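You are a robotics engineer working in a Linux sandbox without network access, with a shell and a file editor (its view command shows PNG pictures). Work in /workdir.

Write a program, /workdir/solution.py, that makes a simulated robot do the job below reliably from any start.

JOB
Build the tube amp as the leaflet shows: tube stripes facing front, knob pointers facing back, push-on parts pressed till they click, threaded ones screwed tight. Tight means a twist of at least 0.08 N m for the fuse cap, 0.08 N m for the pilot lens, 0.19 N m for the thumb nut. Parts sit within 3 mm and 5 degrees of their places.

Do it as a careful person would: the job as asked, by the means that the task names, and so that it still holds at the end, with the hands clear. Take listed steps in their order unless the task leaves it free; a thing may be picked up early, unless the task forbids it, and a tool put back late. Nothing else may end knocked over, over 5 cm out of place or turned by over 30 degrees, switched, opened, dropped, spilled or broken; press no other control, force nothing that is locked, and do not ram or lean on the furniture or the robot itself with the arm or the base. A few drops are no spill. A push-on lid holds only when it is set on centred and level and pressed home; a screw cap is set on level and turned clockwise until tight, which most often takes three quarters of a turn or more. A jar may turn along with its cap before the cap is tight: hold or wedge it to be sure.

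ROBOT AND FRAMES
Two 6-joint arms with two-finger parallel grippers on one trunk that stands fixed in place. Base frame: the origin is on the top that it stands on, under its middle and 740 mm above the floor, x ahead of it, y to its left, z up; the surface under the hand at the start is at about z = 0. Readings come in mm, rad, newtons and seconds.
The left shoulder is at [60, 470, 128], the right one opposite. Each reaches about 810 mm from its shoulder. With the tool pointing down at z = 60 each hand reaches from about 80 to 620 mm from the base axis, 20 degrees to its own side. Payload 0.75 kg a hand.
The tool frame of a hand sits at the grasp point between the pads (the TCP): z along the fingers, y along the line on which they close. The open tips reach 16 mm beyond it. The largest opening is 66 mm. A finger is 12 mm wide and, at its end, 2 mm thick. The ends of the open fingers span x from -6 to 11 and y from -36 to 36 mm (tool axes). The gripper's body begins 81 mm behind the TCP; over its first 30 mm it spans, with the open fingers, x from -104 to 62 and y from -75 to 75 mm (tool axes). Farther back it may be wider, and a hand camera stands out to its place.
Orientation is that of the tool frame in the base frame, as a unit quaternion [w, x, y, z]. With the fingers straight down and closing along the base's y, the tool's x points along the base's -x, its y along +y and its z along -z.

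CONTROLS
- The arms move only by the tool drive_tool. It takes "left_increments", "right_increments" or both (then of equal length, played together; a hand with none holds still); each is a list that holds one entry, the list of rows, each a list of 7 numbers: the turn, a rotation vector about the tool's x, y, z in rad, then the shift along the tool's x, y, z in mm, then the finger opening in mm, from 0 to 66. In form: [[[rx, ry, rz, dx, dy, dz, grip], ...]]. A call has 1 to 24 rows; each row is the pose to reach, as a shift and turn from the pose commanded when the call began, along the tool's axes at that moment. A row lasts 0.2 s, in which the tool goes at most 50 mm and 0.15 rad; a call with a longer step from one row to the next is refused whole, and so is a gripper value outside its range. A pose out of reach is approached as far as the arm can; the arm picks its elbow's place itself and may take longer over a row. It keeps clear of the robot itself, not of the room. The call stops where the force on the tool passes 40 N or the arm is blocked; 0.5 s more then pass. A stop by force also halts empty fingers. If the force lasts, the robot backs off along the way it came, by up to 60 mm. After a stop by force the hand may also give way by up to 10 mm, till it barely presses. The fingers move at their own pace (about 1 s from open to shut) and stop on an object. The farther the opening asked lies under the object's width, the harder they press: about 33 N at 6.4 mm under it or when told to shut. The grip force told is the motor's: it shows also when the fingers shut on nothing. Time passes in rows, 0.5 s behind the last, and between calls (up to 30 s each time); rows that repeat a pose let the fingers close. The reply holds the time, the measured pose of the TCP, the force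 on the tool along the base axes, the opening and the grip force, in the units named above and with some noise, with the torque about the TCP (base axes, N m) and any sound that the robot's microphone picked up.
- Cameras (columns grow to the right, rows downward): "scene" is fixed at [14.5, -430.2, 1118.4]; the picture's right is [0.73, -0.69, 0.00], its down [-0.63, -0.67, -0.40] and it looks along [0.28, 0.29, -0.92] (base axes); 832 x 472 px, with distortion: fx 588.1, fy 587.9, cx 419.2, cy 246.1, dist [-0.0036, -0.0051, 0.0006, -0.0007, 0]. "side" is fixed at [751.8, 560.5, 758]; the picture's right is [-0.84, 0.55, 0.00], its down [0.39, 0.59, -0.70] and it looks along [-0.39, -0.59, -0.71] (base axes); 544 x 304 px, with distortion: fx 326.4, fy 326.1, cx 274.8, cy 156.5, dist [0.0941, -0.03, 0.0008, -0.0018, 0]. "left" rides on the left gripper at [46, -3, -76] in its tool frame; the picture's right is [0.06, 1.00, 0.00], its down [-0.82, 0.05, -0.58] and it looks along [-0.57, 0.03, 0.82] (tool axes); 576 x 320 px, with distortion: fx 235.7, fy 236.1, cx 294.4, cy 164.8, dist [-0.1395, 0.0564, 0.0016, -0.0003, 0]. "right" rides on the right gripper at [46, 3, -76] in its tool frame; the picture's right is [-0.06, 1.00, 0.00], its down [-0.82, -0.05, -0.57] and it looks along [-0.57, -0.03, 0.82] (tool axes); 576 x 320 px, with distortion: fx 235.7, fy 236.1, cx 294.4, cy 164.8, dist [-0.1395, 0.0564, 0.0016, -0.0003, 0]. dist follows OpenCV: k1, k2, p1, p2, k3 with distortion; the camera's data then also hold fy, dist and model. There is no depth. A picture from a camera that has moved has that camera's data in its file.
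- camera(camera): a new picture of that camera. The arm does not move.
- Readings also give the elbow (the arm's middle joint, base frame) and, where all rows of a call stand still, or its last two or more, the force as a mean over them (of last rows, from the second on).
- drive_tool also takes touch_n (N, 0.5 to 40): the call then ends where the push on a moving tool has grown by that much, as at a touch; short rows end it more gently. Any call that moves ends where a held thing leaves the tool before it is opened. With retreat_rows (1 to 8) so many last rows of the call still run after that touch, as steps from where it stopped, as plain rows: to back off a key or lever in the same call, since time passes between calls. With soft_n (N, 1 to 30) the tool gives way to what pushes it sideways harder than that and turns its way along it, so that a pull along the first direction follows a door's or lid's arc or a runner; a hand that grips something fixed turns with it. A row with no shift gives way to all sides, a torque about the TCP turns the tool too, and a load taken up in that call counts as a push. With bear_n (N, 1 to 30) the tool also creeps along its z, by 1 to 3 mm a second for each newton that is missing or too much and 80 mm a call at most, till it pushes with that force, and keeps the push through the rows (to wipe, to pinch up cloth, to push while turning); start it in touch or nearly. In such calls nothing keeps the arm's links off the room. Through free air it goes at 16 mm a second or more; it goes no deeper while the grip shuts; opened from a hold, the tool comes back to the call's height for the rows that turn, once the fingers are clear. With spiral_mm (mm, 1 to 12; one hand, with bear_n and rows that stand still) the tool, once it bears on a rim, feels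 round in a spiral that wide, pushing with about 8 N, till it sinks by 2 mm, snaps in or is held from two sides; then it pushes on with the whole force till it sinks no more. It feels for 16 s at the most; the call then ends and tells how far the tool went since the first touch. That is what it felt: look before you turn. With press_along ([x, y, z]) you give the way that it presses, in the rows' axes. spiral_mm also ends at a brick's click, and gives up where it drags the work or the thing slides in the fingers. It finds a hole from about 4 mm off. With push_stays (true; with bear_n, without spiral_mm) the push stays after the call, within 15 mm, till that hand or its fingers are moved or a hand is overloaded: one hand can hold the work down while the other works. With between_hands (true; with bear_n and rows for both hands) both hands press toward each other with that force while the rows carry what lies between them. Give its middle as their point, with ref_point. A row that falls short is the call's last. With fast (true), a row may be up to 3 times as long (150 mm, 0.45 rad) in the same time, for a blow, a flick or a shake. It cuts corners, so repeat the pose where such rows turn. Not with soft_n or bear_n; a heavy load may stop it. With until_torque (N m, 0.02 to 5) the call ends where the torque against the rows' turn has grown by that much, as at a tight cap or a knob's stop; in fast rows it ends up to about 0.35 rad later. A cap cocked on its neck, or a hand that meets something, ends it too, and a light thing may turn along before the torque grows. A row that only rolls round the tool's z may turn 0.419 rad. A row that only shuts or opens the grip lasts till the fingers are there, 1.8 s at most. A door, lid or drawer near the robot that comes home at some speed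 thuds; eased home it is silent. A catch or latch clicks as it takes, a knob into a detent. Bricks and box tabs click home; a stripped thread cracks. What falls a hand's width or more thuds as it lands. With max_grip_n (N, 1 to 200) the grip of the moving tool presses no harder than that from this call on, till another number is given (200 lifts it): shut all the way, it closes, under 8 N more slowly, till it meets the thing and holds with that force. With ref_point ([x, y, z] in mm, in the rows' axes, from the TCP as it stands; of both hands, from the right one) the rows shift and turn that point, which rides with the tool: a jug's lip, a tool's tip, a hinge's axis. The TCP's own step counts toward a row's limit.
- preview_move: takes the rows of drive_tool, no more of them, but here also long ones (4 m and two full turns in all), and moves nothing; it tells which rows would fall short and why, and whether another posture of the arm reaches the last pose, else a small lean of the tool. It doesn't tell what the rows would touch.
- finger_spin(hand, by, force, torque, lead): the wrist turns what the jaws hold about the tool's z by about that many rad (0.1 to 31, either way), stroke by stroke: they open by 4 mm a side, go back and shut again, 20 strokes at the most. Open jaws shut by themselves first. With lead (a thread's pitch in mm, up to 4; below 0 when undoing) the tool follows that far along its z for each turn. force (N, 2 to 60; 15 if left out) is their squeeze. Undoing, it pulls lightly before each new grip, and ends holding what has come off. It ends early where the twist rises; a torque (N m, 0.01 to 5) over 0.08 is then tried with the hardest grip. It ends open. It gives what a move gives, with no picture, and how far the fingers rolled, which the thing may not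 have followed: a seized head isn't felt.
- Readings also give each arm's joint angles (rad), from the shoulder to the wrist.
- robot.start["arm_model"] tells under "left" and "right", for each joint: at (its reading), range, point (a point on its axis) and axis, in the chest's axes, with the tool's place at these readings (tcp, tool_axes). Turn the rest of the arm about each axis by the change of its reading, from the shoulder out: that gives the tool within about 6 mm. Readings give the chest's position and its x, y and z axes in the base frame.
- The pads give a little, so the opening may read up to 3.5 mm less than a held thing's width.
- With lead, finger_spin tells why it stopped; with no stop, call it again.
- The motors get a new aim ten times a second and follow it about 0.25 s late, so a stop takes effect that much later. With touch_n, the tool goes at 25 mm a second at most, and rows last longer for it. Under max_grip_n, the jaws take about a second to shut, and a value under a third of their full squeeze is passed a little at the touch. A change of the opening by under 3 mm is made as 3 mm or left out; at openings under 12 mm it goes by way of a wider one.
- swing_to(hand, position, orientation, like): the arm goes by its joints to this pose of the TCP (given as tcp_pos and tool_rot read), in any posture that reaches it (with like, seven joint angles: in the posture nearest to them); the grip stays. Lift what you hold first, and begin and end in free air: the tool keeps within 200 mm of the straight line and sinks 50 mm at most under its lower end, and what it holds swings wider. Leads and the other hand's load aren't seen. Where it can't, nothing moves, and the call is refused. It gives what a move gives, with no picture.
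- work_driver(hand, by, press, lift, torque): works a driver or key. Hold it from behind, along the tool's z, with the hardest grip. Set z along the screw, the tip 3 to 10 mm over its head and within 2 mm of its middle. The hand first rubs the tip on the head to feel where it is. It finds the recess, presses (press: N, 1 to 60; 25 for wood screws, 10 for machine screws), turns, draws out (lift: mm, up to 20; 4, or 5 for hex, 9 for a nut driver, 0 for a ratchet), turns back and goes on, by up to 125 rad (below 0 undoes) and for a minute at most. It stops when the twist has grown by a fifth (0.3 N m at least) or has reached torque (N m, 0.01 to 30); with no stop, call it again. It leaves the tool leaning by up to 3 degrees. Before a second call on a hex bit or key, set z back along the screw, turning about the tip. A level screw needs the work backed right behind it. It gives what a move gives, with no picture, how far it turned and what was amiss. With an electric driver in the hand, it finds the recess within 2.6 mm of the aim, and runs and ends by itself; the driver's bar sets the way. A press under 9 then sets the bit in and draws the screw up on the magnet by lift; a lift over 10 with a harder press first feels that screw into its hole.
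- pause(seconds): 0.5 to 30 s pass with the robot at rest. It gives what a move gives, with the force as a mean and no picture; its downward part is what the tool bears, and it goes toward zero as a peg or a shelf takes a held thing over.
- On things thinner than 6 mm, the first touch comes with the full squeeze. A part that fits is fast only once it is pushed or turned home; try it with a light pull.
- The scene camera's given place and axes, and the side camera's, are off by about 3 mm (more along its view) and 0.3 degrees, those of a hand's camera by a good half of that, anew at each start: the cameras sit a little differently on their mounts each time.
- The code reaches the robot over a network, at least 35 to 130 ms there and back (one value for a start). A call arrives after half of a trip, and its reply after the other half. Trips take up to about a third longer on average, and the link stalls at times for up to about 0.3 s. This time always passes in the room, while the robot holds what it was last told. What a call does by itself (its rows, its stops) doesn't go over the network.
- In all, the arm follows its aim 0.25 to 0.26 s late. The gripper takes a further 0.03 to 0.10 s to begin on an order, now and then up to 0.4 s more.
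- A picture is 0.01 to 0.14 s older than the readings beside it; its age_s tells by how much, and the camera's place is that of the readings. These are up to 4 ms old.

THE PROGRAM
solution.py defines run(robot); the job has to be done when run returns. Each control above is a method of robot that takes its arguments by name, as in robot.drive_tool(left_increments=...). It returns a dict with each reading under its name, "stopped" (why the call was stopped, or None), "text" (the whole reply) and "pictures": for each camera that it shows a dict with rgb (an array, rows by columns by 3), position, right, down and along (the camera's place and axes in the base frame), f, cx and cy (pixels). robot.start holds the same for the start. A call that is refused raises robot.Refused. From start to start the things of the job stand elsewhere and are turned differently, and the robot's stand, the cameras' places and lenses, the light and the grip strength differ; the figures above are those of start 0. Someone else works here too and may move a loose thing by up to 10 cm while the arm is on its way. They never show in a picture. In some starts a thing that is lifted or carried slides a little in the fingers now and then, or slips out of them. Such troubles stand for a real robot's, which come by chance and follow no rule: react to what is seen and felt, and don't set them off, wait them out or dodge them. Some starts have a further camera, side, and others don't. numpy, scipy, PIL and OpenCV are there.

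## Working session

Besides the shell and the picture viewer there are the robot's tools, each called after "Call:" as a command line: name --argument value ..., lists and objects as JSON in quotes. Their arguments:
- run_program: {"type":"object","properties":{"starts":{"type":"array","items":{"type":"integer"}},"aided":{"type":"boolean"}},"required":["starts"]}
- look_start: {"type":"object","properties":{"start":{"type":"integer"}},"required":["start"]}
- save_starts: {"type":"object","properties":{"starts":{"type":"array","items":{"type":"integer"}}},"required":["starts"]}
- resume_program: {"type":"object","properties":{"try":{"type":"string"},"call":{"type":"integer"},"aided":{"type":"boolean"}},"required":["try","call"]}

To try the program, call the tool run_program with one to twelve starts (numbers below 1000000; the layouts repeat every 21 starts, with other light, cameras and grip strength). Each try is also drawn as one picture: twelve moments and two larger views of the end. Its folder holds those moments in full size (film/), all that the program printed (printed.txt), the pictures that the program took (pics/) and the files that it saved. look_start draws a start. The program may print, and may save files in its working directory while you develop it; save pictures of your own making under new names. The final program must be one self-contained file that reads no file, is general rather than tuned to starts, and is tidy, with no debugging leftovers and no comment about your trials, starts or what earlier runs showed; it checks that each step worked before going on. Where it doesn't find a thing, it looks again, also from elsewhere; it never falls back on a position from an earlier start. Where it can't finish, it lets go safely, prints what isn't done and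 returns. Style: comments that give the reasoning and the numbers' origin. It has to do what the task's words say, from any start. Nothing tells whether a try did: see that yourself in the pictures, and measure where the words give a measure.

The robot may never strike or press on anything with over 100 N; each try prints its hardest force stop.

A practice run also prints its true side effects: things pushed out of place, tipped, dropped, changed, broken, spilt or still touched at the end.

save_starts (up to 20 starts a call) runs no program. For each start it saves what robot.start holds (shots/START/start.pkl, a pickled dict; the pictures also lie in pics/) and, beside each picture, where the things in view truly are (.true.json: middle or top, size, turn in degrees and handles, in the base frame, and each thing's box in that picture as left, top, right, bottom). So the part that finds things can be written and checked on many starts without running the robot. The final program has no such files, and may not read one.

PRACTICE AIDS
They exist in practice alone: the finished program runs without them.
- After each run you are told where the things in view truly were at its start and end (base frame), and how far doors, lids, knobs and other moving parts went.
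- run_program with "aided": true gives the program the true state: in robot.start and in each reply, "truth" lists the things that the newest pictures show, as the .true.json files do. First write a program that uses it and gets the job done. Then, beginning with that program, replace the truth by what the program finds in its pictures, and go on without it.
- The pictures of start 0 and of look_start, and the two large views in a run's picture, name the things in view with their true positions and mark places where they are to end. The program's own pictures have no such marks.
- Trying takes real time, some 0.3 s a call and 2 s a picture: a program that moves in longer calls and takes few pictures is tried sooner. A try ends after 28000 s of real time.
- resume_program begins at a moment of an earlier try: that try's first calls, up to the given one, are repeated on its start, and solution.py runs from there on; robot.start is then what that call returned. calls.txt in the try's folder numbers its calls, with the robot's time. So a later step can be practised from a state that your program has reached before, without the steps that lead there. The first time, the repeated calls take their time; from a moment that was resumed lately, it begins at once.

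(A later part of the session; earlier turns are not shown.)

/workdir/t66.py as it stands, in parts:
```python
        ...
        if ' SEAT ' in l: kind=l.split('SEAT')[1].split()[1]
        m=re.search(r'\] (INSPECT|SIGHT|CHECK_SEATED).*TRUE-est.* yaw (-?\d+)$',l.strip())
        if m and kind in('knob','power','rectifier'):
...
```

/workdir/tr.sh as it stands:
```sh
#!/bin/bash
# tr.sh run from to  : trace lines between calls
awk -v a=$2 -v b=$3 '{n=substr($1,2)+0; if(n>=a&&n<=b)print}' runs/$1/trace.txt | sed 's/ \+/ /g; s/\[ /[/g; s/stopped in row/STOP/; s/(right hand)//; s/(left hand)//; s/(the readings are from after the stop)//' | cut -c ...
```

```bash
cd /workdir && ./tr.sh 035_start124 828 892 165 | grep -v "\] look\|travel" | sed 's/Tz[^ ]* //; s/TRUE-est//; s/lower>//'
```

```text
[833] EXAMINE guard v2 [159, 61, 100]
[833] INSPECT guard@[328. -456. 28.] ax[-0. 0. 100.]  [15.6 -1. 0.3] tilt 0/0 yaw 1
[833] PLAN guard right cost 0.0 tilt 0/0 at [50. 0. 6.5] to seat stroke 3.1
[835] SIGHT True 0.88 moved [-0.2 0.2 0. 12.1 0.1 0.6]  [15.4 -1.3 0.3] tilt 0/1 yaw 1
[836] r grip>move_to 1 t1768 p[139.4 -394.8 52.6] w55.5 F[2. -1.2 4.3] 
[837] r grip>move_to 4 t1770 p[139. -395. 32.5] w55.5 F[-0.2 -0.2 3.4] 
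[838] r grip>set_fingers 1 t1771 p[138.9 -394.9 32. ] w45.3 F[-3.1 0.2 3.2] 
[839] r pick>move_to 4 t1772 p[139.2 -395. 49.5] w45.3 F[-0.8 0.4 -7.2] 
[841] SIGHT True 0.75 moved [0.2 -1.2 -0.2 11.8 -1.6 -0.6]  [12.2 -3.5 0.9] tilt 1/1 yaw 0
[842] r settle 2 t1778 p[51.5 0.9 195.1] w45.3 F[9.6 18.3 4.4] 
[843] SIGHT True 0.81 moved [0. -1. 0.1 11.8 -1.3 -0.5]  [12.5 -3.1 0.5] tilt 0/0 yaw 1
[844] r move_to 7 t1781 p[53.7 1. 191.1] w45.3 F[9.6 15.3 6.1] 
[845] r sink 10 t1783 p[53.7 0.9 191. ] w45.3 F[3.1 3.8 10. ] 
[846] r sink>feel_for_hole 2 {'bear_n': 8, 'spiral_mm': 2, 'press_along': [0.02, -0.01, 1.0]} t1792 p[55.7 4.1 185.4] w45.3 F[3.8 6.6 6.8] the right too
[847] r move_to 6 t1793 p[55.7 1.2 185.5] w45.3 F[10.9 16.2 10.6] 
[848] r sink 10 t1796 p[56. 0.4 185.2] w45.3 F[7.7 7.1 24.8] 
[849] r set_in>relax 4 t1797 p[55.7 0.2 185.3] w45.3 F[4.6 6.2 4.1] 
[850] r set_in>move_to 4 t1798 p[55.8 -1.1 195.1] w45.3 F[-7.5 -15.4 -8.8] 
[851] r settle 2 t1800 p[56.1 -0.4 193.3] w45.3 F[-6. -14.4 -9.3] 
[852] r settle 2 t1800 p[55.6 -0.6 197.5] w45.3 F[-3.6 -14.6 -8.8] 
[853] r settle 2 t1801 p[55.6 -0.6 197.4] w45.3 F[4.7 -3.9 -1.9] 
[854] r settle 2 t1802 p[56.2 -0.2 192.4] w45.3 F[17.5 12.8 5.1] 
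[855] SIGHT True 0.84 moved [-0.5 -3.7 0. 11.8 -1.6 -1.3]  [0.5 -1.1 0.9] tilt 4/4 yaw 0
[856] r settle 3 t1804 p[55.9 -5.4 194.5] w45.3 F[14.3 -7. -5.7] 
[857] r settle 3 t1805 p[55.9 -5. 194.7] w45.3 F[28.6 -1. -0.3] 
[858] r settle 3 t1806 p[55.8 -5.6 193.1] w45.3 F[34.7 0.3 2. ] 
[859] r settle 3 t1808 p[56. -6.4 193.3] w45.3 F[30.8 -13. -4.7] 
[859] SET_IN TROUBLE the right arm does not get to its place
[859] FILL TROUBLE the right arm does not get to its place
[859] PRINT Trouble: the right arm does not get to its place.
[860] r empty_hands>relax 1 t1808 p[55.9 -6.6 193.8] w45.3 F[1.7 2.4 1.4] STOP 1 : the arm was blocked
[861] r empty_hands>move_to 3 t1810 p[56.2 -5.7 213.7] w45.3 F[-6.8 -9.7 -6.7] 
[863] SIGHT True 0.88 moved [-0. -4.7 -0.3 1.3 0.6 -2.9]  [4.6 -0.8 -0.4] tilt 5/4 yaw 0
[864] r set_in>move_to 2 t1815 p[127. -396.4 34. ] w45.3 F[-8.9 -0.1 -1.5] 
[865] r set_in>move_to 4 t1817 p[126.5 -395.1 30.4] w45.3 F[0.9 -2.2 10.3] 
[865] SET_IN rel[-0.6 0.4 0.6] tilt0.2 yaw0
[866] r open_and_rise>set_fingers 1 t1818 p[126.6 -395. 30.6] w56.1 F[-2.5 -0.5 0.3] 
[867] r open_and_rise>move_to 4 t1820 p[126.9 -394.5 57.2] w56.1 F[-0.2 -0.1 -5.9] 
[869] SEAT 16 guard
[873] EXAMINE guard v2 [164, 66, 100]
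[873] INSPECT guard@[328. -454. 28.] ax[0. 0. 100.]  [4.1 -0.6 -0.2] tilt 0/0 yaw 1
[873] PLAN guard right cost 0.0 tilt 0/0 at [-0. 0. 6.5] to seat stroke 3.1
[875] SIGHT True 0.94 moved [-0.1 0.1 0.1 0.1 -0.4 0.1]  [4. -0.2 -0.3] tilt 0/0 yaw 1
[876] r grip>move_to 1 t1836 p[89.9 -398.5 52.1] w56.1 F[1. -1.5 4.8] 
[877] r grip>move_to 4 t1838 p[89. -398.6 33.1] w56.1 F[1.6 0.3 4.2] 
[878] r grip>set_fingers 1 t1839 p[89. -398.9 32.8] w45.3 F[1.4 -0.5 8.2] 
[879] r pick>move_to 4 t1841 p[87.5 -399.5 51. ] w45.3 F[0.1 0.4 -7.6] 
[882] SIGHT True 0.90 moved [0.1 0.2 -0. 0.2 0.6 0.1]  [0.6 -0.6 0.6] tilt 1/1 yaw 1
[883] r settle 2 t1849 p[-4. 0.1 195.5] w45.3 F[8.3 15.9 3.9] 
[884] SIGHT True 0.91 moved [0. -0. 0. 0.1 0.4 0.1]  [1.2 -1.5 0.8] tilt 0/0 yaw 1
[885] r move_to 7 t1852 p[-4.1 -0. 189.4] w45.3 F[1.7 6.4 3.5] 
[886] r sink 4 t1853 p[-3.3 -0. 183.6] w45.3 F[1.6 6.4 3.9] 
[887] r move_to 5 t1854 p[-3.2 -0.1 173.2] w45.3 F[4.8 16.2 3.2] 
[888] r sink 4 t1856 p[-2.8 -0.3 171.9] w45.3 F[2.1 6.9 -2. ] 
[888] SET_IN rel[0.2 0.3 -0.8] tilt0.5 yaw180
[889] r open_and_rise>set_fingers 1 t1857 p[-2.2 -1.1 171.4] w56.1 F[4.5 9.4 3.2] 
[890] r open_and_rise>move_to 4 t1858 p[-1.4 -0.9 196.2] w56.1 F[-5.7 -9.2 -6.2] 
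[891] SIGHT True 0.94 moved [-0.3 0.2 0. 0.5 -0.7 -0.8] rel[0.2 -0.4 -1.2] tilt0.1 yaw180  [0.7 -1.6 1.2] tilt 0/0 yaw 0
[891] CHECK_SEATED -1.2 rel[0.2 -0.4 -1.2] tilt0.1 yaw180  [0.7 -1.6 1.2] tilt 0/0 yaw 0
[891] SEAT 17 thumb nut
```

```bash
cd /workdir && ls && wc -l src/*.py && cat src/e_arm.py
```

```text
ba.py
ba2.pkl
ba2.py
body.py
build.py
cal.pkl
cal2.pkl
cam0.py
chassis_p.pkl
core.py
dv.py
ed.py
em.py
fake.py
go.sh
iv.py
kin0.py
lib0.py
lv.py
old
pics
poses.pkl
pr.sh
runs
sheet.py
shots
show.py
sm.sh
solution.py
src
start0
sv.py
sv2.py
sva.py
t1.py
t10.py
t11.py
t12.py
t13.py
t14.py
t15.py
t16.py
t17.py
t18.py
t19.py
t2.py
t20.py
t21.py
t22.py
t23.py
t24.py
t25.py
t26.py
t27.py
t28.py
t29.py
t3.py
t30.py
t31.py
t32.py
t33.py
t34.py
t35.py
t36.py
t37.py
t38.py
t39.py
t4.py
t40.py
t41.py
t42.py
t43.py
t44.py
t45.py
t46.py
t47.py
t48.py
t49.py
t5.py
t50.py
t51.py
t52.py
t53.py
t54.py
t55.py
t56.py
t57.py
t58.py
t59.py
t6.py
t60.py
t61.py
t62.py
t63.py
t64.py
t65.py
t66.py
t67.py
t68.py
t69.py
t7.py
t70.py
t8.py
t9.py
tb.py
tr.sh
tt.py
v
x
   170 src/a_geometry.py
    91 src/b_body.py
   250 src/c_view.py
   191 src/d_shapes.py
   166 src/e_arm.py
   314 src/e_things.py
   414 src/f_cell.py
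   210 src/g_plan.py
   189 src/h_hands.py
   171 src/i_job.py
  2166 total


# ------------------------------------------------------------------------------------------------
# An arm: where it truly is, and how to get it where it should be
# ------------------------------------------------------------------------------------------------

# A joint comes to rest this far behind its command (friction) and this far below it (weight).
FRICTION = np.array([2.7, 15.0, 6.0, 2.5, 3.2, 3.4]) * 1e-3
SAG = np.array([0.0, 14.0, 5.0, 0.0, 3.0, 0.0]) * 1e-3
STIFFNESS = np.array([170, 220, 390, 62, 150, 20]) * 1e3  # N mm per rad, from pushing on the chassis
# What the readings leave open, as standard deviations: the joints' zeros, the twist of the arm's stand
# against the chassis as the scene camera has placed it, and the twist of the camera on its mount.
ERROR_SIZES = np.r_[rad([0.8, 0.5, 0.7, 2.0, 2.5, 3.0]), rad([0.2, 0.2, 0.6]), 6, 6, 1, rad([0.17] * 3), 1.3, 1.3, 1.8]
VIEW_ERROR = spread(0.08, 0.25)  # what these errors leave unexplained of a camera's pose
ROW_TURN, ROW_SHIFT, ROWS = 0.14, 46.0, 20  # under drive_tool's limits, and a call stays under half a turn


class Arm:
    """Joint angles here are those read; poses are true ones, as far as the pictures have taught the errors."""

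    def __init__(self, robot, side):
        self.robot, self.side = robot, side
        model = robot.start["arm_model"][side]
        self.shoulder = np.add(robot.start["chest position"], model["point"][1])
        self.errors, self.doubt = np.zeros(18), np.diag(ERROR_SIZES ** 2)
        self.opening, self.part, self.clicks = FULL_OPENING, None, 0
        self.note(robot.start)
        self.command, self.friction = self.joints - SAG, np.zeros(6)  # the latter: how far the command leads each joint
        self.nominal_mount = inv(joint_frames(self.shoulder, self.joints)[-1]) @ camera_pose(robot.start["pictures"][side])

    def note(self, reply):
        """Takes over the readings of a reply."""
        w, *xyz = reply[self.side + "_tool_rot"]
        self.joints = solve_joints(self.shoulder, pose(reply[self.side + "_tcp_pos"], Rotation.from_quat([*xyz, w]).as_matrix()))
        self.width, self.force = reply[self.side + "_width"], np.array(reply[self.side + "_ft_force"])
        self.torque, self.reply = np.array(reply[self.side + "_wrist_torque"]), reply
        self.clicks += "snap" in reply["text"]
        return reply

    @property
    def stand(self):
        return pose(self.shoulder) @ nudged(np.eye(4), self.errors[6:12]) @ pose(-self.shoulder)

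    @property
    def mount(self):
        return self.nominal_mount @ nudged(np.eye(4), self.errors[12:])

    @property
    def tool(self):
        return self.tool_at(self.joints)

    def tool_at(self, joints):
        return self.stand @ joint_frames(self.shoulder, joints + self.errors[:6])[-1]

    def joints_for(self, tool):
        return solve_joints(self.shoulder, inv(self.stand) @ tool) - self.errors[:6]

    def error_slopes(self, joints=None):
        """How each error twists the camera."""
        joints = self.joints if joints is None else joints
        tool = self.tool_at(joints)
        camera = tool @ self.mount
        return np.hstack([carried(place_of(camera) - place_of(tool)) @ jacobian(self.shoulder, joints + self.errors[:6]),
                          carried(place_of(camera) - self.shoulder), np.kron(np.eye(2), camera[:3, :3])])

    def picture(self):
        reply = self.robot.camera(camera=self.side)
        picture = reply["pictures"][self.side]
        self.clicks += "snap" in reply["text"]
        # The arm creeps on a little after a move, and the picture comes with the fresher reading.
        self.joints = solve_joints(self.shoulder, camera_pose(picture) @ inv(self.nominal_mount))
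        view = View(picture, self.side)
        view.joints = self.joints
        view.block_fingers(inv(self.mount), self.width)
        self.locate(view)
        return view

    def locate(self, view):
        """Gives a view of this hand its pose, by the errors as they are known now."""
        slopes = self.error_slopes(view.joints)
        view.frame, view.doubt = self.tool_at(view.joints) @ self.mount, slopes @ self.doubt @ slopes.T + VIEW_ERROR

    def drive(self, rows, **options):
        """Plays rows of turn and shift with the fingers' present order. Gives why it stopped, if it did."""
        rows = np.c_[rows, np.full(len(rows), self.opening)]
        stopped = self.note(self.robot.drive_tool(**{self.side + "_increments": [rows.tolist()]}, **options))["stopped"]
        if stopped:
            self.command, self.friction = self.joints, np.clip(SAG, -FRICTION, FRICTION)  # a stop sets the command to the reading
        return stopped

    def strain(self, joints, force, point):
        """How far the command must lead the soft joints for the tool's point to push straight down with this force.
        A command that merely lies lower would also push sideways, and so tilt the part or slide the chassis."""
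        lever = self.tool_at(joints)[:3, :3] @ point
        return -force * np.r_[np.cross(lever, Z), Z] @ jacobian(self.shoulder, joints + self.errors[:6]) / STIFFNESS

    def follow(self, path, rest=0, force=0.0, point=(0, 0, 0), pace=ROW_SHIFT, **options):
        """Moves through these joint angles, leading each joint by its friction, and pushing down if a force is given.
        The command goes at most `pace` mm a row and stands still for `rest` rows at the end."""
        leads = [self.friction]
        for step in np.diff(np.vstack([self.joints, path]), axis=0):
            # A step of a tenth of the friction isn't worth turning the lead round, which is itself that uncertain.
            leads.append(np.clip(leads[-1] + 10 * step, -FRICTION, FRICTION))
        strains = np.array([self.strain(joints, force, point) for joints in path]) if force else 0
        commands = np.vstack([self.command, np.add(path, leads[1:]) - SAG + strains])
        while True:
            poses = joint_frames(self.shoulder, commands)[-1]
            steps = twist_between(poses[:-1], poses[1:])
            long = np.flatnonzero((norm(steps[:, :3], axis=1) > ROW_TURN) | (norm(steps[:, 3:], axis=1) > pace))
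            if not len(long):
                break
            commands = np.insert(commands, long + 1, (commands[long] + commands[long + 1]) / 2, axis=0)
        poses = np.concatenate([poses] + [poses[-1:]] * rest)
        for first in range(0, len(poses) - 1, ROWS):
            rows = inv(poses[first]) @ poses[first + 1:first + 1 + ROWS]
            stopped = self.drive(np.c_[rotation_vector(rows[:, :3, :3]), place_of(rows)], **options)
            if stopped:
                return stopped
        self.command, self.friction = commands[-1], leads[-1]
        if not force:  # in free air the readings show where the command truly lies
            self.friction = 0.7 * self.friction + 0.3 * np.clip(self.command + SAG - self.joints, -FRICTION, FRICTION)
            self.command = self.joints + self.friction - SAG
        return None

    def line(self, goal, step):
        """Joint angles along the straight line to a pose."""
        twist = twist_between(self.tool, goal)
        count = int(np.ceil(max(norm(twist[3:]) / step, norm(twist[:3]) / 0.1, 1e-6)))
        path = self.joints_for(nudged(self.tool, np.linspace(0, 1, count + 1)[1:, None] * twist))
        if joint_slack(path).min() < -0.1 or np.abs(np.diff(np.vstack([self.joints, path]), axis=0)).max() > 1.0:
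            raise Trouble(f"the {self.side} arm can't go straight there")
        return path

    def glide(self, goal, step=12.0, **options):
        return self.follow(self.line(goal, step), **options)

    def settle(self, goal, point=(0, 0, 0), across=1.2, upright=1.8):
        """Goes straight to a pose and corrects till a point of the tool is within these mm of its place.
        Each move ends about 1 mm off by chance, so finer limits only mean more tries."""
        def miss():
            return (apply(self.tool, [point]) - apply(goal, [point]))[0]

        for _ in range(4):
            off = miss()
            if norm(off[:2]) < across and abs(off[2]) < upright and norm(twist_between(self.tool, goal)[:3]) < rad(1):
                return
            # The shoulder has the most friction, and leaving the height as it is mostly spares it a reversal.
            stopped = self.glide(shift(z=off[2] * (abs(off[2]) < upright)) @ goal, rest=1)
            if stopped:
                raise Trouble(f"the {self.side} arm was stopped: {stopped}")
        if norm(miss()[:2]) > 4.5 or abs(miss()[2]) > 7:
            raise Trouble(f"the {self.side} arm does not get to its place")

    def relax(self):
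        """Takes the push off, and stays where it is."""
        self.friction = np.zeros(6)
        self.follow([self.joints], pace=15)

    def feel_for_hole(self, radius):
        """Bears down lightly and feels round for the hole that a held part has missed."""
        self.drive(np.zeros((2, 6)), bear_n=8, spiral_mm=radius, press_along=(-self.tool[2, :3]).tolist())
        self.command, self.friction = self.joints, np.clip(SAG, -FRICTION, FRICTION)

    def set_fingers(self, opening, **options):
        self.opening = float(np.clip(opening, 0, FULL_OPENING))
        self.drive(np.zeros((1, 6)), **options)
```

```bash
cd /workdir && cat src/h_hands.py
```

```text
# ------------------------------------------------------------------------------------------------
# Handling the parts
# ------------------------------------------------------------------------------------------------

# Twists in N m. A running thread takes under 0.05. Once the part meets its seat the twist grows by 0.8 a radian,
# and the fingers slip from about 0.3 on, which makes the hand wander and shove the chassis.
SEATED_TWIST, TIGHT_TWIST = 0.11, 0.21
LEAD = 0.17  # mm that a thread advances per radian


class Fitter:
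    def __init__(self, robot):
        self.cell = Cell(robot)
        self.planner = Planner(self.cell)

    def move_to(self, arm, tool, **options):
        stopped = arm.glide(tool, **options)
        if stopped:
            raise Trouble(f"the {arm.side} arm was stopped: {stopped}")

    def sight(self, part, view, degrees, mm, frame=None):
        """Corrects the part's pose as this hand's camera sees it, within these bounds. One picture leaves much
        open, so wider bounds are taken only where they fit clearly better. Says whether the part shows."""
        before, fits = (part.frame, part.doubt), []
        for wider, handicap in ((1, 0), (5, 0.15)):
            part.frame, part.doubt = before
            part.loosen(wider * np.array(degrees), wider * np.array(mm), frame)
            share = part.refine(view, self.cell.things([part]), VIEW_ERROR)
            if share and share >= 0.5:
                fits.append((share - handicap, part.frame, part.doubt))
        part.frame, part.doubt = max(fits, key=lambda found: found[0])[1:] if fits else before
        return bool(fits)

    def grip(self, part, move):
        """Goes over the part, looks at it once more, comes straight down and shuts the fingers on it."""
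        cell, arm, kind = self.cell, move.arm, part.kind
        cell.park(cell.other(arm))
        arm.opening, tool = kind.opening, part.frame @ move.grasp
        cell.travel(arm, arm.joints_for(shift(z=rise_for(kind, part.frame, tool)) @ tool))
        if not self.sight(part, cell.look(arm), 1, (1.5, 1.5, 0.5)):
            raise Trouble(f"the {kind.name} does not show under the hand")
        part.straighten()
        tool = part.frame @ move.grasp
        self.move_to(arm, shift(z=HOVER / 2 + rise_for(kind, part.frame, tool) - HOVER) @ tool)
        self.move_to(arm, tool, step=8, rest=1)
        arm.settle(tool, across=1.5, upright=1.5)
        before = arm.tool
        arm.set_fingers(0)
        if not -4.5 < arm.width - kind.width < 4:  # the pads give by up to 3.5 mm
            self.open_and_rise(arm, part)
            raise Trouble(f"the fingers missed the {kind.name}")
        # The fingers centre the part between them and turn it square to their faces.
        hold = inv((before + arm.tool) / 2) @ part.frame
        hold = aligned(pose(place_of(hold), rotation(rotation_vector(hold[:3, :3]))), axis_of(hold) * [1, 0, 1])
        middle = apply(hold, [place_of(move.grasp @ shift(PAD, 0, 8)) * [not kind.round, 0, 1]])[0]
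        arm.part, part.hold = part, shift(y=-middle[1]) @ hold
        part.frame, part.doubt = arm.tool @ part.hold, np.zeros((6, 6))
        part.loosen((0.3, 1, 0.3), (0.5, 0.3, 0.5), arm.tool @ shift(PAD, 0, 8))
        part.loosen((0, 0, 3), 0, part.frame)

    def open_and_rise(self, arm, part):
        arm.set_fingers(max(part.kind.opening, arm.width + 8))
        if arm.part:
            part.move(arm.tool @ part.hold)
        arm.part = part.hold = None
        self.move_to(arm, shift(z=max(rise_for(part.kind, part.frame, arm.tool), 0)) @ arm.tool, step=10, rest=1)

    def check_hold(self, arm, stand):
        """Looks at the held part and at what is under it. The part may have slid or swung, but only along the pads."""
        part = arm.part
        if arm.width < part.kind.width - 8:
            raise Trouble(f"the {part.kind.name} has slipped out of the fingers")
        view = self.cell.look(arm)
        part.loosen((0, 0, 1.5 * part.kind.marked), 0, part.frame)
        self.sight(part, view, (0.2, 0.7, 0.2), (0.4, 0.2, 0.4), arm.tool @ shift(PAD, 0, 8))
        part.hold = inv(arm.tool) @ part.frame
        if stand in self.cell.boards:  # a board shifts a little whenever something is taken off it
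            stand.doubt = stand.doubt + spread((0, 0, 0.5), (1.5, 1.5, 0))
            stand.refine(view, self.cell.things([stand]), VIEW_ERROR)

    def pick(self, part, move):
        """Takes the part and lifts it out of what it stands in."""
        self.grip(part, move)
        stood_in = [seat for seat in self.cell.sockets(part.kind) if seat.holds(part)]
        origin = stood_in[0] if stood_in else Seat(part.kind, None, part.frame)
        part.seat, part.way_back = None, Move(0, move.arm, move.grasp, origin, turn(Z, yaw_of(inv(origin.frame) @ part.frame)))
        self.move_to(move.arm, shift(z=max(origin.depth, 6) + HOVER) @ move.arm.tool, step=6)

    def push_free(self, part):
        """Slides a part that lies too close to other things to be taken."""
        arm, tool, push = self.planner.plan_push(part)
        self.cell.park(self.cell.other(arm))
        arm.opening = 0.0
        self.cell.travel(arm, arm.joints_for(shift(z=60) @ tool))
        self.move_to(arm, tool, step=8, rest=1)
        arm.settle(tool, across=2, upright=2)
        self.move_to(arm, pose(push) @ tool, step=3, rest=1)
        part.move(pose(push - PUSH_GAP * unit(push)) @ part.frame)
        self.move_to(arm, pose(push - 5 * unit(push)) @ tool, step=3)
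        self.move_to(arm, shift(z=60) @ arm.tool, rest=1)

    def set_in(self, part, move):
        """Carries the part over its seat, aims by the camera and lowers it in."""
        cell, arm, seat = self.cell, move.arm, move.seat

        def tool(height):
            """The tool's pose for the part to be this high above home."""
            return shift(z=height) @ seat.frame @ move.spin @ inv(part.hold)

        def offset():
            return place_of(arm.tool @ part.hold - seat.frame)

        def sink(edge, level, leeway):
            """Bears down lightly at the height of an edge. If the part then stays above the level, it feels round for
            the hole, unless the hand has strayed so far that aiming anew is better. Says whether it got below."""
            arm.follow([arm.joints_for(tool(min(offset()[2], edge) - 1))], rest=2, force=6, point=point, pace=5)
            if offset()[2] > level and norm(offset()[:2]) < leeway:
                arm.feel_for_hole(int(leeway))
            return offset()[2] < level

        def lower(leeway):
            """Goes past each rim and on to the bottom. Says whether the part got there."""
            for rim, goal in zip(seat.rims, [rim + 3 for rim in seat.rims[1:]] + [seat.play]):
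                arm.settle(tool(rim + 3), point, 2, 2)
                self.check_hold(arm, seat.stand)
                arm.settle(tool(rim + 3), point)
                # First only a little way in, so that the part bears lightly if it meets the rim.
                self.move_to(arm, tool(max(rim - 5, goal)), step=1.5, rest=1)
                inside = max(rim - 3.5, goal + 1.5)  # the chamfers let it sink by up to 2.6 mm beside the hole
                if offset()[2] > inside and not sink(rim - 1.5, inside, leeway):
                    return False
                if offset()[2] > goal + 1:
                    self.move_to(arm, tool(goal), step=3, rest=1)
            return sink(goal, min(inside, goal + 3), leeway + 1)

        cell.travel(arm, arm.joints_for(tool(seat.depth + HOVER)))
        self.check_hold(arm, seat.stand)
        if not seat.depth:
            self.move_to(arm, tool(4), step=6)
            self.move_to(arm, tool(-1.5), step=2, rest=1)
            return
        point = place_of(part.hold)
        for leeway in (2.3, 2.8, 3.3, 4):
            if lower(leeway):
                return
            arm.relax()
            self.move_to(arm, shift(z=seat.depth + 5 - offset()[2]) @ arm.tool, step=4)
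            part.loosen((0, 0, 2), (0, 0, 2), part.frame)  # the rim may have pushed it up between the fingers
        raise Trouble(f"the {part.kind.name} does not go into its place")

    def press(self, arm, tool, point):
        """Pushes straight down, harder and harder, till there is a click. Says whether there was one."""
        clicks, joints = arm.clicks, arm.joints_for(tool)
        for force in (16, 23, 30, 38, 48):
            arm.follow([joints], rest=3, force=force, point=point, pace=5 if force < 32 else 40)
            if arm.clicks > clicks or place_of(arm.tool - tool)[2] < -5:
                break
        arm.relax()
        return arm.clicks > clicks

    def press_on_top(self, part):
        """Presses with the finger tips, which bear more than a grip on a smooth part does. Gives the arm and whether it clicked."""
        opening = part.kind.width - 12  # the tips then straddle a dome and the hole in a shield
        arm, tool, point = self.planner.plan_press(part, opening)
        self.cell.park(self.cell.other(arm))
        arm.opening = opening
        self.cell.travel(arm, arm.joints_for(shift(z=2 * HOVER) @ tool))
        self.move_to(arm, shift(z=6) @ tool, step=6, rest=1)
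        arm.settle(shift(z=6) @ tool, point)
        self.move_to(arm, tool, step=2)
        clicked = self.press(arm, tool, point)
        self.move_to(arm, shift(z=HOVER) @ arm.tool, step=6)
        arm.set_fingers(part.kind.opening)
        return arm, clicked

    def stroke(self, arm, part, angle, twist, step=0.12):
        """Turns the held part clockwise about its seat's axis, as far as the arm can. Says whether the twist stopped it."""
        axis = pose(place_of(part.seat.frame))
        angles = np.linspace(0, angle, int(abs(angle) / step) + 2)[1:]
        path = arm.joints_for(axis @ shift(z=-LEAD * angles) @ turn(Z, -angles) @ inv(axis) @ arm.tool)
        path = path[np.cumprod(joint_slack(path) > -0.06) > 0]
        stopped = len(path) and arm.follow(path, rest=2, force=4, point=place_of(part.hold), until_torque=twist)
        if stopped and "torque" not in stopped:
            raise Trouble(f"the {arm.side} arm was stopped: {stopped}")
        if not stopped:
            arm.relax()
        return bool(stopped)
```

```bash
cd /workdir && cat src/i_job.py && cat src/g_plan.py
```

```text
# ------------------------------------------------------------------------------------------------
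# The job
# ------------------------------------------------------------------------------------------------

TRIES = 7  # for each step


class Job(Fitter):
    def __init__(self, robot):
        super().__init__(robot)
        self.seats = self.cell.seats

    def loose_part(self, seat):
        """The part that stands loose in the seat, or else the one of its kind that is easiest to take."""
        loose = [part for part in self.cell.parts if part.kind is seat.kind and part.seat in (None, seat)]
        if not loose:
            raise Trouble(f"no {seat.kind.name} is to be seen")
        return min(loose, key=lambda part: (not seat.holds(part), self.planner.ease(part, part.frame)))

    def bring(self, seat):
        """Brings a part to the seat, by way of other places if need be, and holds it there. Gives the last move."""
        part = self.loose_part(seat)
        for _ in range(6):
            if not self.cell.inspect(part):
                raise Trouble(f"the {part.kind.name} is not where it seemed to be")
            if self.planner.ease(part, part.frame) > 5.5:  # no grasp at all, or only such as have failed
                self.push_free(part)
                continue
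            move = self.planner.plan(part, seat)
            self.pick(part, move)
            move.arm.clicks = 0
            self.set_in(part, move)
            if move.seat is seat:
                seat.part, part.seat = part, seat
                return move
            self.open_and_rise(move.arm, part)
            part.loosen(4, 3)
        raise Trouble(f"the {part.kind.name} does not come to its place")

    def check_seated(self, seat, arm):
        """Looks at the part that the hand has just let go of. Gives how high it is above home, or None if it doesn't show."""
        part = seat.part
        self.cell.slid()
        view, offset = self.cell.look(arm), inv(seat.frame) @ part.frame
        part.frame = seat.frame @ shift(z=np.clip(offset[2, 3], 0, seat.play)) @ turn(Z, yaw_of(offset))
        part.doubt = np.zeros((6, 6))
        if not self.sight(part, view, (0.5, 0.5, 3), (0.4, 0.4, 1.5), part.frame):
            return None
        return place_of(part.frame - seat.frame)[2]

    def push_on(self, seat):
        move = self.bring(seat)
        arm, part = move.arm, seat.part
        # The guard only lies on its posts; all else clicks, some parts already while they are set in.
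        clicked = arm.clicks or seat.play and self.press(arm, seat.frame @ move.spin @ inv(part.hold), place_of(part.hold))
        self.open_and_rise(arm, part)
        height = self.check_seated(seat, arm)
        if seat.play and not clicked and height is not None:
            arm, clicked = self.press_on_top(part)
            height = self.check_seated(seat, arm)
        if not clicked and (seat.play or height is None or height > 2.5):
            raise Trouble(f"the {part.kind.name} has not gone home")
        if part.kind.marked and abs(yaw_of(inv(seat.frame) @ part.frame)) > rad(4.5):
            raise Trouble(f"the {part.kind.name} faces the wrong way")

    def screw_in(self, seat):
        if not seat.filled:
            move = self.bring(seat)
            self.stroke(move.arm, seat.part, move.stroke, TIGHT_TWIST)  # till the thread has caught, the part would lean when let go
            self.open_and_rise(move.arm, seat.part)
        part = seat.part
        for _ in range(45):  # a nut takes 38 rad, and far from the arm a stroke is short
            offset = inv(seat.frame) @ part.frame
            part.frame = seat.frame @ shift(z=np.clip(offset[2, 3], 0, seat.play)) @ turn(Z, yaw_of(offset))
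            move = self.planner.plan_stroke(part)
            self.grip(part, move)
            seated = self.stroke(move.arm, part, move.stroke, SEATED_TWIST)
            # A stop takes the load off, so that a second, slow twist starts from nothing and proves the tightness.
            tight = seated and self.stroke(move.arm, part, 0.6, TIGHT_TWIST, 0.04)
            self.open_and_rise(move.arm, part)
            self.cell.slid()
            if tight:
                height = self.check_seated(seat, move.arm)
                if height is None or height < 2.5:
                    return
                # Tight while still high: the thread is crossed.
                self.grip(part, move)
                self.stroke(move.arm, part, -1.5, 1)
                self.open_and_rise(move.arm, part)
        raise Trouble(f"the {part.kind.name} does not get tight")

    def fill(self, seat):
        (self.screw_in if seat.torque else self.push_on)(seat)
        seat.part.frame, seat.fast, self.planner.snags = seat.frame, True, []

    def empty_hands(self):
        """Puts back what a hand holds, unless it stands in its seat or is gone."""
        for arm in self.cell.arms:
            part = arm.part
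            if part:
                arm.relax()
                part.move(arm.tool @ part.hold)
            if part and arm.width < part.kind.width - 8:
                arm.part = part.hold = None
                self.cell.lose(part)
            elif part:
                if not part.seat:
                    self.move_to(arm, shift(z=HOVER) @ arm.tool, step=6)
                    self.set_in(part, part.way_back)
                self.open_and_rise(arm, part)

    def recover(self, seat):
        """After a trouble: frees the hands and makes sure of where things are."""
        cell = self.cell
        self.planner.snags += [arm.tool for arm in cell.arms]
        self.empty_hands()
        cell.follow_stands()
        part = seat.part
        if seat.filled:
            part.seat = None
            if cell.inspect(part) and seat.torque and seat.holds(part) and axis_of(part.frame)[2] > np.cos(rad(8)):
                part.seat = seat  # its thread has caught
        for kind in KINDS.values():
            if cell.missing(kind) and (kind is seat.kind or kind in cell.last_seen):
                cell.look_for(kind)

    def persist(self, step, remedy):
        """Tries a step, with the remedy before each further try. Says whether it worked."""
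        for attempt in range(TRIES):
            try:
                if attempt:
                    remedy()
                step()
                return True
            except (Trouble, self.cell.robot.Refused) as trouble:
                print(f"Trouble: {trouble}.")
        return False

    def build(self):
        if not self.persist(self.cell.get_to_know, self.empty_hands):
            raise Trouble("the things are not found")
        for seat in self.seats:
            # A part that is in its seat, though not proved fast, doesn't stand in the way of the next steps.
            if not self.persist(lambda: self.fill(seat), lambda: self.recover(seat)) and not seat.filled:
                raise Trouble(f"the {seat.kind.name} can't be fitted")
            self.empty_hands()

    def withdraw(self):
        """Lets go and takes the arms away, as far as that can be done."""
        try:
            self.empty_hands()
        except (Trouble, self.cell.robot.Refused):
            for arm in self.cell.arms:
                if arm.part:
                    arm.glide(shift(z=-60) @ arm.tool, step=4, touch_n=8)
                    self.open_and_rise(arm, arm.part)
        for arm in self.cell.arms:
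            self.cell.park(arm)


def run(robot):
    job = Job(robot)
    for stage in (job.build, job.withdraw):
        try:
            stage()
        except (Trouble, robot.Refused) as trouble:
            print(f"Stopped: {trouble}.")
    left = [seat.kind.name for seat in job.seats if not seat.fast]
    print("Not done: " + ", ".join(left) if left else "The amp is built.")


# ------------------------------------------------------------------------------------------------
# Choosing arm and grasp, and a place to set a part down on where no one grasp will do
# ------------------------------------------------------------------------------------------------

HOVER = 14.0  # how far a part or the finger tips stay above what they are to meet, till a picture has been taken
PUSH_GAP = 3.0  # how far behind a part the tips come down to push it


@dataclass
class Move:
    cost: float
    arm: Arm
    grasp: np.ndarray  # the tool's pose in the part's frame
    seat: Seat
    spin: np.ndarray  # the part's pose in the seat's frame
    stroke: float = 0.0  # how far the hand can then turn it clockwise


def rise_for(kind, frame, tools):
    """How far the open hand must go up for its tips to clear a part in this pose."""
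    top = (apply(frame, kind.spheres[:, :3])[:, 2] + kind.spheres[:, 3]).max()
    return top + HOVER - (place_of(tools) + TIP * axis_of(tools))[..., 2]


def strokes(costs):
    """For each grasp: through how many spins the hand can turn on clockwise."""
    free, steps = np.isfinite(costs), 0
    for step in range(1, costs.shape[-1]):
        free = free & np.isfinite(np.roll(costs, step, -1))
        steps = steps + free
    return steps


def links(first, second):
    """The cost of one grasp in two poses, by the part's spin in the second: spins x arms x grips x grasp's spins."""
    return np.array([first + np.roll(second, -spin, -1) for spin in range(first.shape[-1])])


def levelling(frame):
    """The spin about its axis from which grasps are tabled for a part in this pose, so that some close level."""
    return turn(Z, np.arctan2(-frame[2, 1], -frame[2, 0]) * (abs(frame[2, 2]) < 0.98))


class Planner:
    def __init__(self, cell):
        self.cell = cell
        self.snags = []  # the tool's poses where the present step has gone wrong before

    def shyness(self, tools):
        """A cost for being placed and turned like one of the snags, so that the next try is another one."""
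        twists = [twist_between(snag, tools) / [0.6, 0.6, 0.6, 25, 25, 100] for snag in self.snags]
        return sum(1.5 * np.exp(-(twist ** 2).sum(-1)) for twist in twists)

    def costs(self, part, frame, depth=0.0, wanted=True):
        """What each grasp of the part in this pose costs, by arm, grip and spin. The cost is infinite where an arm
        can't come straight down to it, and grows with the hand's tilt and near things and joint limits."""
        cell, kind = self.cell, part.kind
        tools = frame @ kind.grasps
        tilt, slant = angle_between(axis_of(tools), -Z), np.abs(tools[..., 2, 1])
        costs, solids = np.full((2, *tilt.shape), np.inf), cell.furniture + cell.things([part])
        for arm, cost, chosen in zip(cell.arms, costs, np.broadcast_to(wanted & (tilt < rad(68)) & (slant < 0.55), costs.shape)):
            heights = np.array([0, 0.3, 1])[:, None] * np.maximum(rise_for(kind, frame, tools[chosen]), depth + HOVER)
            joints = arm.joints_for(shift(z=heights) @ tools[chosen])
            slack, gap = joint_slack(joints).min(0), np.zeros(chosen.sum())
            free = (slack > 0) & (np.ptp(joints, axis=0).max(-1) < 1)
            for stage in joints[::-1]:
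                gap[free] = cell.gaps(arm, stage[free], kind.opening, solids)
                free &= gap > 1
            cost[chosen] = np.where(free, 0.5 * (tilt[chosen] / rad(45)) ** 2 + (slant[chosen] / 0.35) ** 2
                                    + np.maximum(1 - gap / 6, 0) ** 2 + np.maximum(1 - slack / 0.2, 0) ** 2, np.inf)
        return costs + self.shyness(tools)

    def ease(self, part, frame):
        """The cost of the best grasp of the part in this pose."""
        return self.costs(part, frame @ levelling(frame)).min()

    def seat_costs(self, part, seat, frame):
        """The costs in a socket count double, and a thread wants long strokes. Also gives those, in rad."""
        costs = 2 * self.costs(part, frame, seat.depth * (part.seat is None))
        # A camera that looks along a long part's axis sees neither its lower end nor how it leans.
        sights = apply(part.kind.grasps, [place_of(self.cell.arms[0].mount)])[..., 0, :]
        costs += (part.kind.height > 30) * 1.5 * np.maximum(1 - np.hypot(sights[..., 0], sights[..., 1]) / 60, 0)
        turns = strokes(costs) * 2 * np.pi / part.kind.spins
        return costs + (seat.torque > 0) * 2.5 / (turns + 0.3), turns

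    def best(self, part, costs, seat, spins, turns=None):
        """The cheapest move among the links with these spins."""
        kind, costs = part.kind, costs[spins]
        costs = costs + self.cell.random.uniform(0, 0.05, costs.shape)  # so that a second try differs from the first
        spin, arm, grip, around = np.unravel_index(costs.argmin(), costs.shape)
        stroke = 0 if turns is None else turns[arm, grip, (around + spins[spin]) % kind.spins]
        return Move(costs.min(), self.cell.arms[arm], kind.grasps[grip, around], seat, kind.spun(spins[spin]), stroke)

    def stopovers(self, part, pitch):
        """Free places for setting the part down with its axis at this angle from the vertical."""
        cell, kind, others = self.cell, part.kind, self.cell.obstacles([part])
        rings = [] if pitch else [ring for ring in cell.rings(kind) if kind.fits_among(cell.loose_solids([part]), ring.frame, 1)]
        if not pitch and kind.sections[0][2] < 0.3 * kind.core:  # it doesn't stand safely on its stem
            return rings
        places = cell.places(FIELD_X, FIELD_Y)
        reach = np.ones((int(kind.size / 2) + 3,) * 2)
        flat = cv2.erode(places[..., 2], reach) == cv2.dilate(places[..., 2], reach)
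        places = places[::4, ::4][(flat & (places[..., 2] < PLATE))[::4, ::4]]
        room = np.min([solid.distance(places + 15 * Z) for solid in others], 0)
        out = np.array([norm(places - arm.shoulder, axis=1) for arm in cell.arms])
        merits = np.where((room > kind.size * np.sin(pitch) + 30) & (out.min(0) > 250), np.minimum(room, 90) - out.max(0) / 10, -np.inf)
        frames, yaws = [], np.arange(0, 360, 60 if np.sin(pitch) > 0.1 else 360)
        while np.isfinite(merits).any() and len(frames) < max(6 * len(yaws), 10):
            place = places[merits.argmax()]
            merits[norm(places - place, axis=1) < 80] = -np.inf
            rests = turn(Z, rad(yaws + 30 * (len(frames) % 12 == 6))) @ turn(Y, pitch)
            frames += list(pose(place + kind.rest_height(pitch) * Z) @ rests @ shift(z=-kind.core))
        return rings + [Seat(kind, None, frame) for frame in frames]

    def plan(self, part, seat):
        """The next move: to the seat if a good grasp fits both ends, else to where the part can be taken anew."""
        kind, spins, level = part.kind, np.arange(part.kind.spins), levelling(part.frame)
        here = self.costs(part, part.frame @ level)
        there, turns = self.seat_costs(part, seat, seat.frame @ level)
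        move = self.best(part, links(here, there), seat, spins[:1] if kind.marked else spins, turns)
        move.cost = move.cost if part.oriented else np.inf

        wanted = np.isfinite(here + np.zeros_like(there)).any(-1, keepdims=True) | np.isfinite(there).any(-1, keepdims=True)
        # Upright is best. What is upside down and hemmed in may first have to go to a freer place as it is.
        upright = np.full(here.shape, np.inf)
        for pitch, enough in ((0, 3), (np.pi / 2, 8), (angle_between(axis_of(part.frame), Z), 99)):
            for stop in self.stopovers(part, pitch) if move.cost > enough else ():
                between = self.costs(part, stop.frame, stop.depth, wanted)
                onward = links(there, between).min((1, 2, 3))
                if not part.oriented:  # the mark must come round to the other side
                    onward = 4 + (stop.frame @ kind.spun(spins))[:, :3, 1] @ (part.frame @ level)[:3, 1] + 6 * pitch
                # Where two moves won't do either, the part should get upright, or to where it can be set upright.
                upright = upright if pitch else np.minimum(upright, between)
                detour = 20 + 3 * pitch + min(links(upright, between).min(), 5) / 2 + self.cell.random.uniform(0, 0.5)
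                onward = np.minimum(onward if kind.marked else np.full(kind.spins, onward.min()), detour)
                way = self.best(part, links(here, between) + 1.5 + onward[:, None, None, None], stop, spins)
                move = min(move, way, key=lambda option: option.cost)
        if np.isinf(move.cost):
            raise Trouble(f"no way is found to bring the {kind.name} to its place")
        move.grasp, move.spin = level @ move.grasp, (level if move.seat is seat else np.eye(4)) @ move.spin @ inv(level)
        return move

    def plan_stroke(self, part):
        """The grasp from which a threaded part can best be turned on."""
        costs, turns = self.seat_costs(part, part.seat, part.frame)
        move = self.best(part, costs[None], part.seat, [0], turns)
        if np.isinf(move.cost):
            raise Trouble(f"no arm can turn the {part.kind.name}")
        return move

    def plan_press(self, part, opening):
        """The pose in which the finger tips best stand on top of a seated part. Gives arm, pose and the point of touch."""
        cell, leans = self.cell, rad(np.arange(-60, 61, 10))
        points = np.array([(PAD - 6 * np.sign(lean), 0, TIP) for lean in leans])  # a leaning tip stands on its lower edge
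        tools = (part.seat.frame @ shift(z=part.kind.height) @ turn(Z, rad(np.arange(0, 360, 15)))[:, None]
                 @ turn(Y, leans) @ HAND_DOWN @ pose(-points))
        options = []
        for arm in cell.arms:
            joints = arm.joints_for(shift(z=[0, 2 * HOVER])[:, None, None] @ tools)
            slack = joint_slack(joints).min(0)
            for at in zip(*np.nonzero(slack > 0)):
                gap = cell.gaps(arm, joints[0][at], opening, cell.furniture + cell.things([part]))
                cost = 2 * leans[at[1]] ** 2 + max(1 - gap / 8, 0) ** 2 + max(1 - slack[at] / 0.3, 0) ** 2 + self.shyness(tools[at])
                options += [(cost, arm, tools[at], points[at[1]])] * bool(gap > 1)
        if not options:
            raise Trouble(f"no arm can press on the {part.kind.name}")
        return min(options, key=lambda option: option[0])[1:]

    def pushes(self, part, floor):
        """Ways and lengths by which the part can slide to where it is easier to take, the best first."""
        kind, (x, y, z) = part.kind, axis_of(part.frame)
        others = self.cell.obstacles([part]) + [board.solids()[0] for board in self.cell.boards if floor < BOARD_TOP]
        lengths, options = np.arange(0, 91, 5), []
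        for step in range(8):
            way = turn(Z, np.arctan2(y, x) + step * np.pi / 4)[:3, 0]
            gaps = clearance(others, apply(pose(np.outer(lengths, way)) @ part.frame, kind.spheres[:, :3]), kind.spheres[:, 3])
            rolls = abs(z) < 0.2 and step % 4 > 0  # pushed from the side, what lies flat may roll anywhere
            for length in lengths[np.cumprod(gaps > min(gaps[0], 1) - 1.5) > 0][3::3]:
                ease = max(self.ease(part, pose(slid * way) @ part.frame) for slid in (length - 4, length + 2))
                options.append((ease + length / 100 + 3 * rolls, way, length))
        return [option[1:] for option in sorted(options, key=lambda option: option[0]) if np.isfinite(option[0])]

    def plan_push(self, part):
        """A push with the shut finger tips that frees a wedged part. Gives the arm, the tool's first pose and the shift."""
        cell, arm, fingers = self.cell, self.cell.nearest_arm(part.core), hand_spheres(0)[:2 * len(FINGER_SPHERES)]
        x, y, floor = cell.places(*np.repeat(part.core[:2, None], 2, 1))[0, 0]
        solids, backs = cell.furniture + cell.things([part]), np.arange(8, part.kind.size + 40, 1.5)
        for way, length in self.pushes(part, floor)[:12]:
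            # The hand's spin, its lean about x and y, its offset to the side and its lift are drawn at random, then round the best ones.
            draws, push = cell.random.normal(0, [2, 0.4, 0.4, 2, 8], (1200, 5)), (length + PUSH_GAP) * way
            for _ in range(4):
                # The lower the tips the better, but between a round part and a wall there is room only higher up.
                lifts = np.minimum(np.abs(draws[:, 4]), max(min(part.core[2] - floor, 16), 3))
                hands = (pose(np.outer(draws[:, 3], np.cross(Z, way)) + np.outer(lifts, Z), rotation(draws[:, 1:4] * [1, 1, 0]))
                         @ turn(Z, draws[:, 0]))
                tools = pose((x, y, floor + 6) - np.outer(backs, way))[:, None] @ hands @ HAND_DOWN @ shift(-PAD, 0, -TIP)
                back = (clearance(part.solids(), apply(tools, fingers[:, :3]), fingers[:, 3]) > PUSH_GAP).argmax(0)
                tools = tools[back, np.arange(len(draws))]
                joints = arm.joints_for(pose([0 * Z, push / 2, push, 20 * Z, 60 * Z, push + 60 * Z])[:, None] @ tools)
                free = (joint_slack(joints).min(0) > 0.05) & (np.ptp(joints, axis=0).max(-1) < 1) & (back > 0)
                gap = np.full(len(draws), -99.0)
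                gap[free] = cell.gaps(arm, joints[:, free], 0, solids).min(0)
                costs = (backs[back] / 10 + ((draws[:, 1:] / [1, 1, 6, 12]) ** 2).sum(1) + 6 * np.maximum(1 - gap / 6, 0) ** 2
                         + self.shyness(tools))
                draws = np.repeat(draws[np.argsort(costs)[:15]], 25, 0) + cell.random.normal(0, [0.15, 0.05, 0.05, 1, 1.5], (375, 5))
            if gap[costs.argmin()] > 1:
                return arm, tools[costs.argmin()], push
        raise Trouble(f"the fingers find no room at the {part.kind.name}")
```

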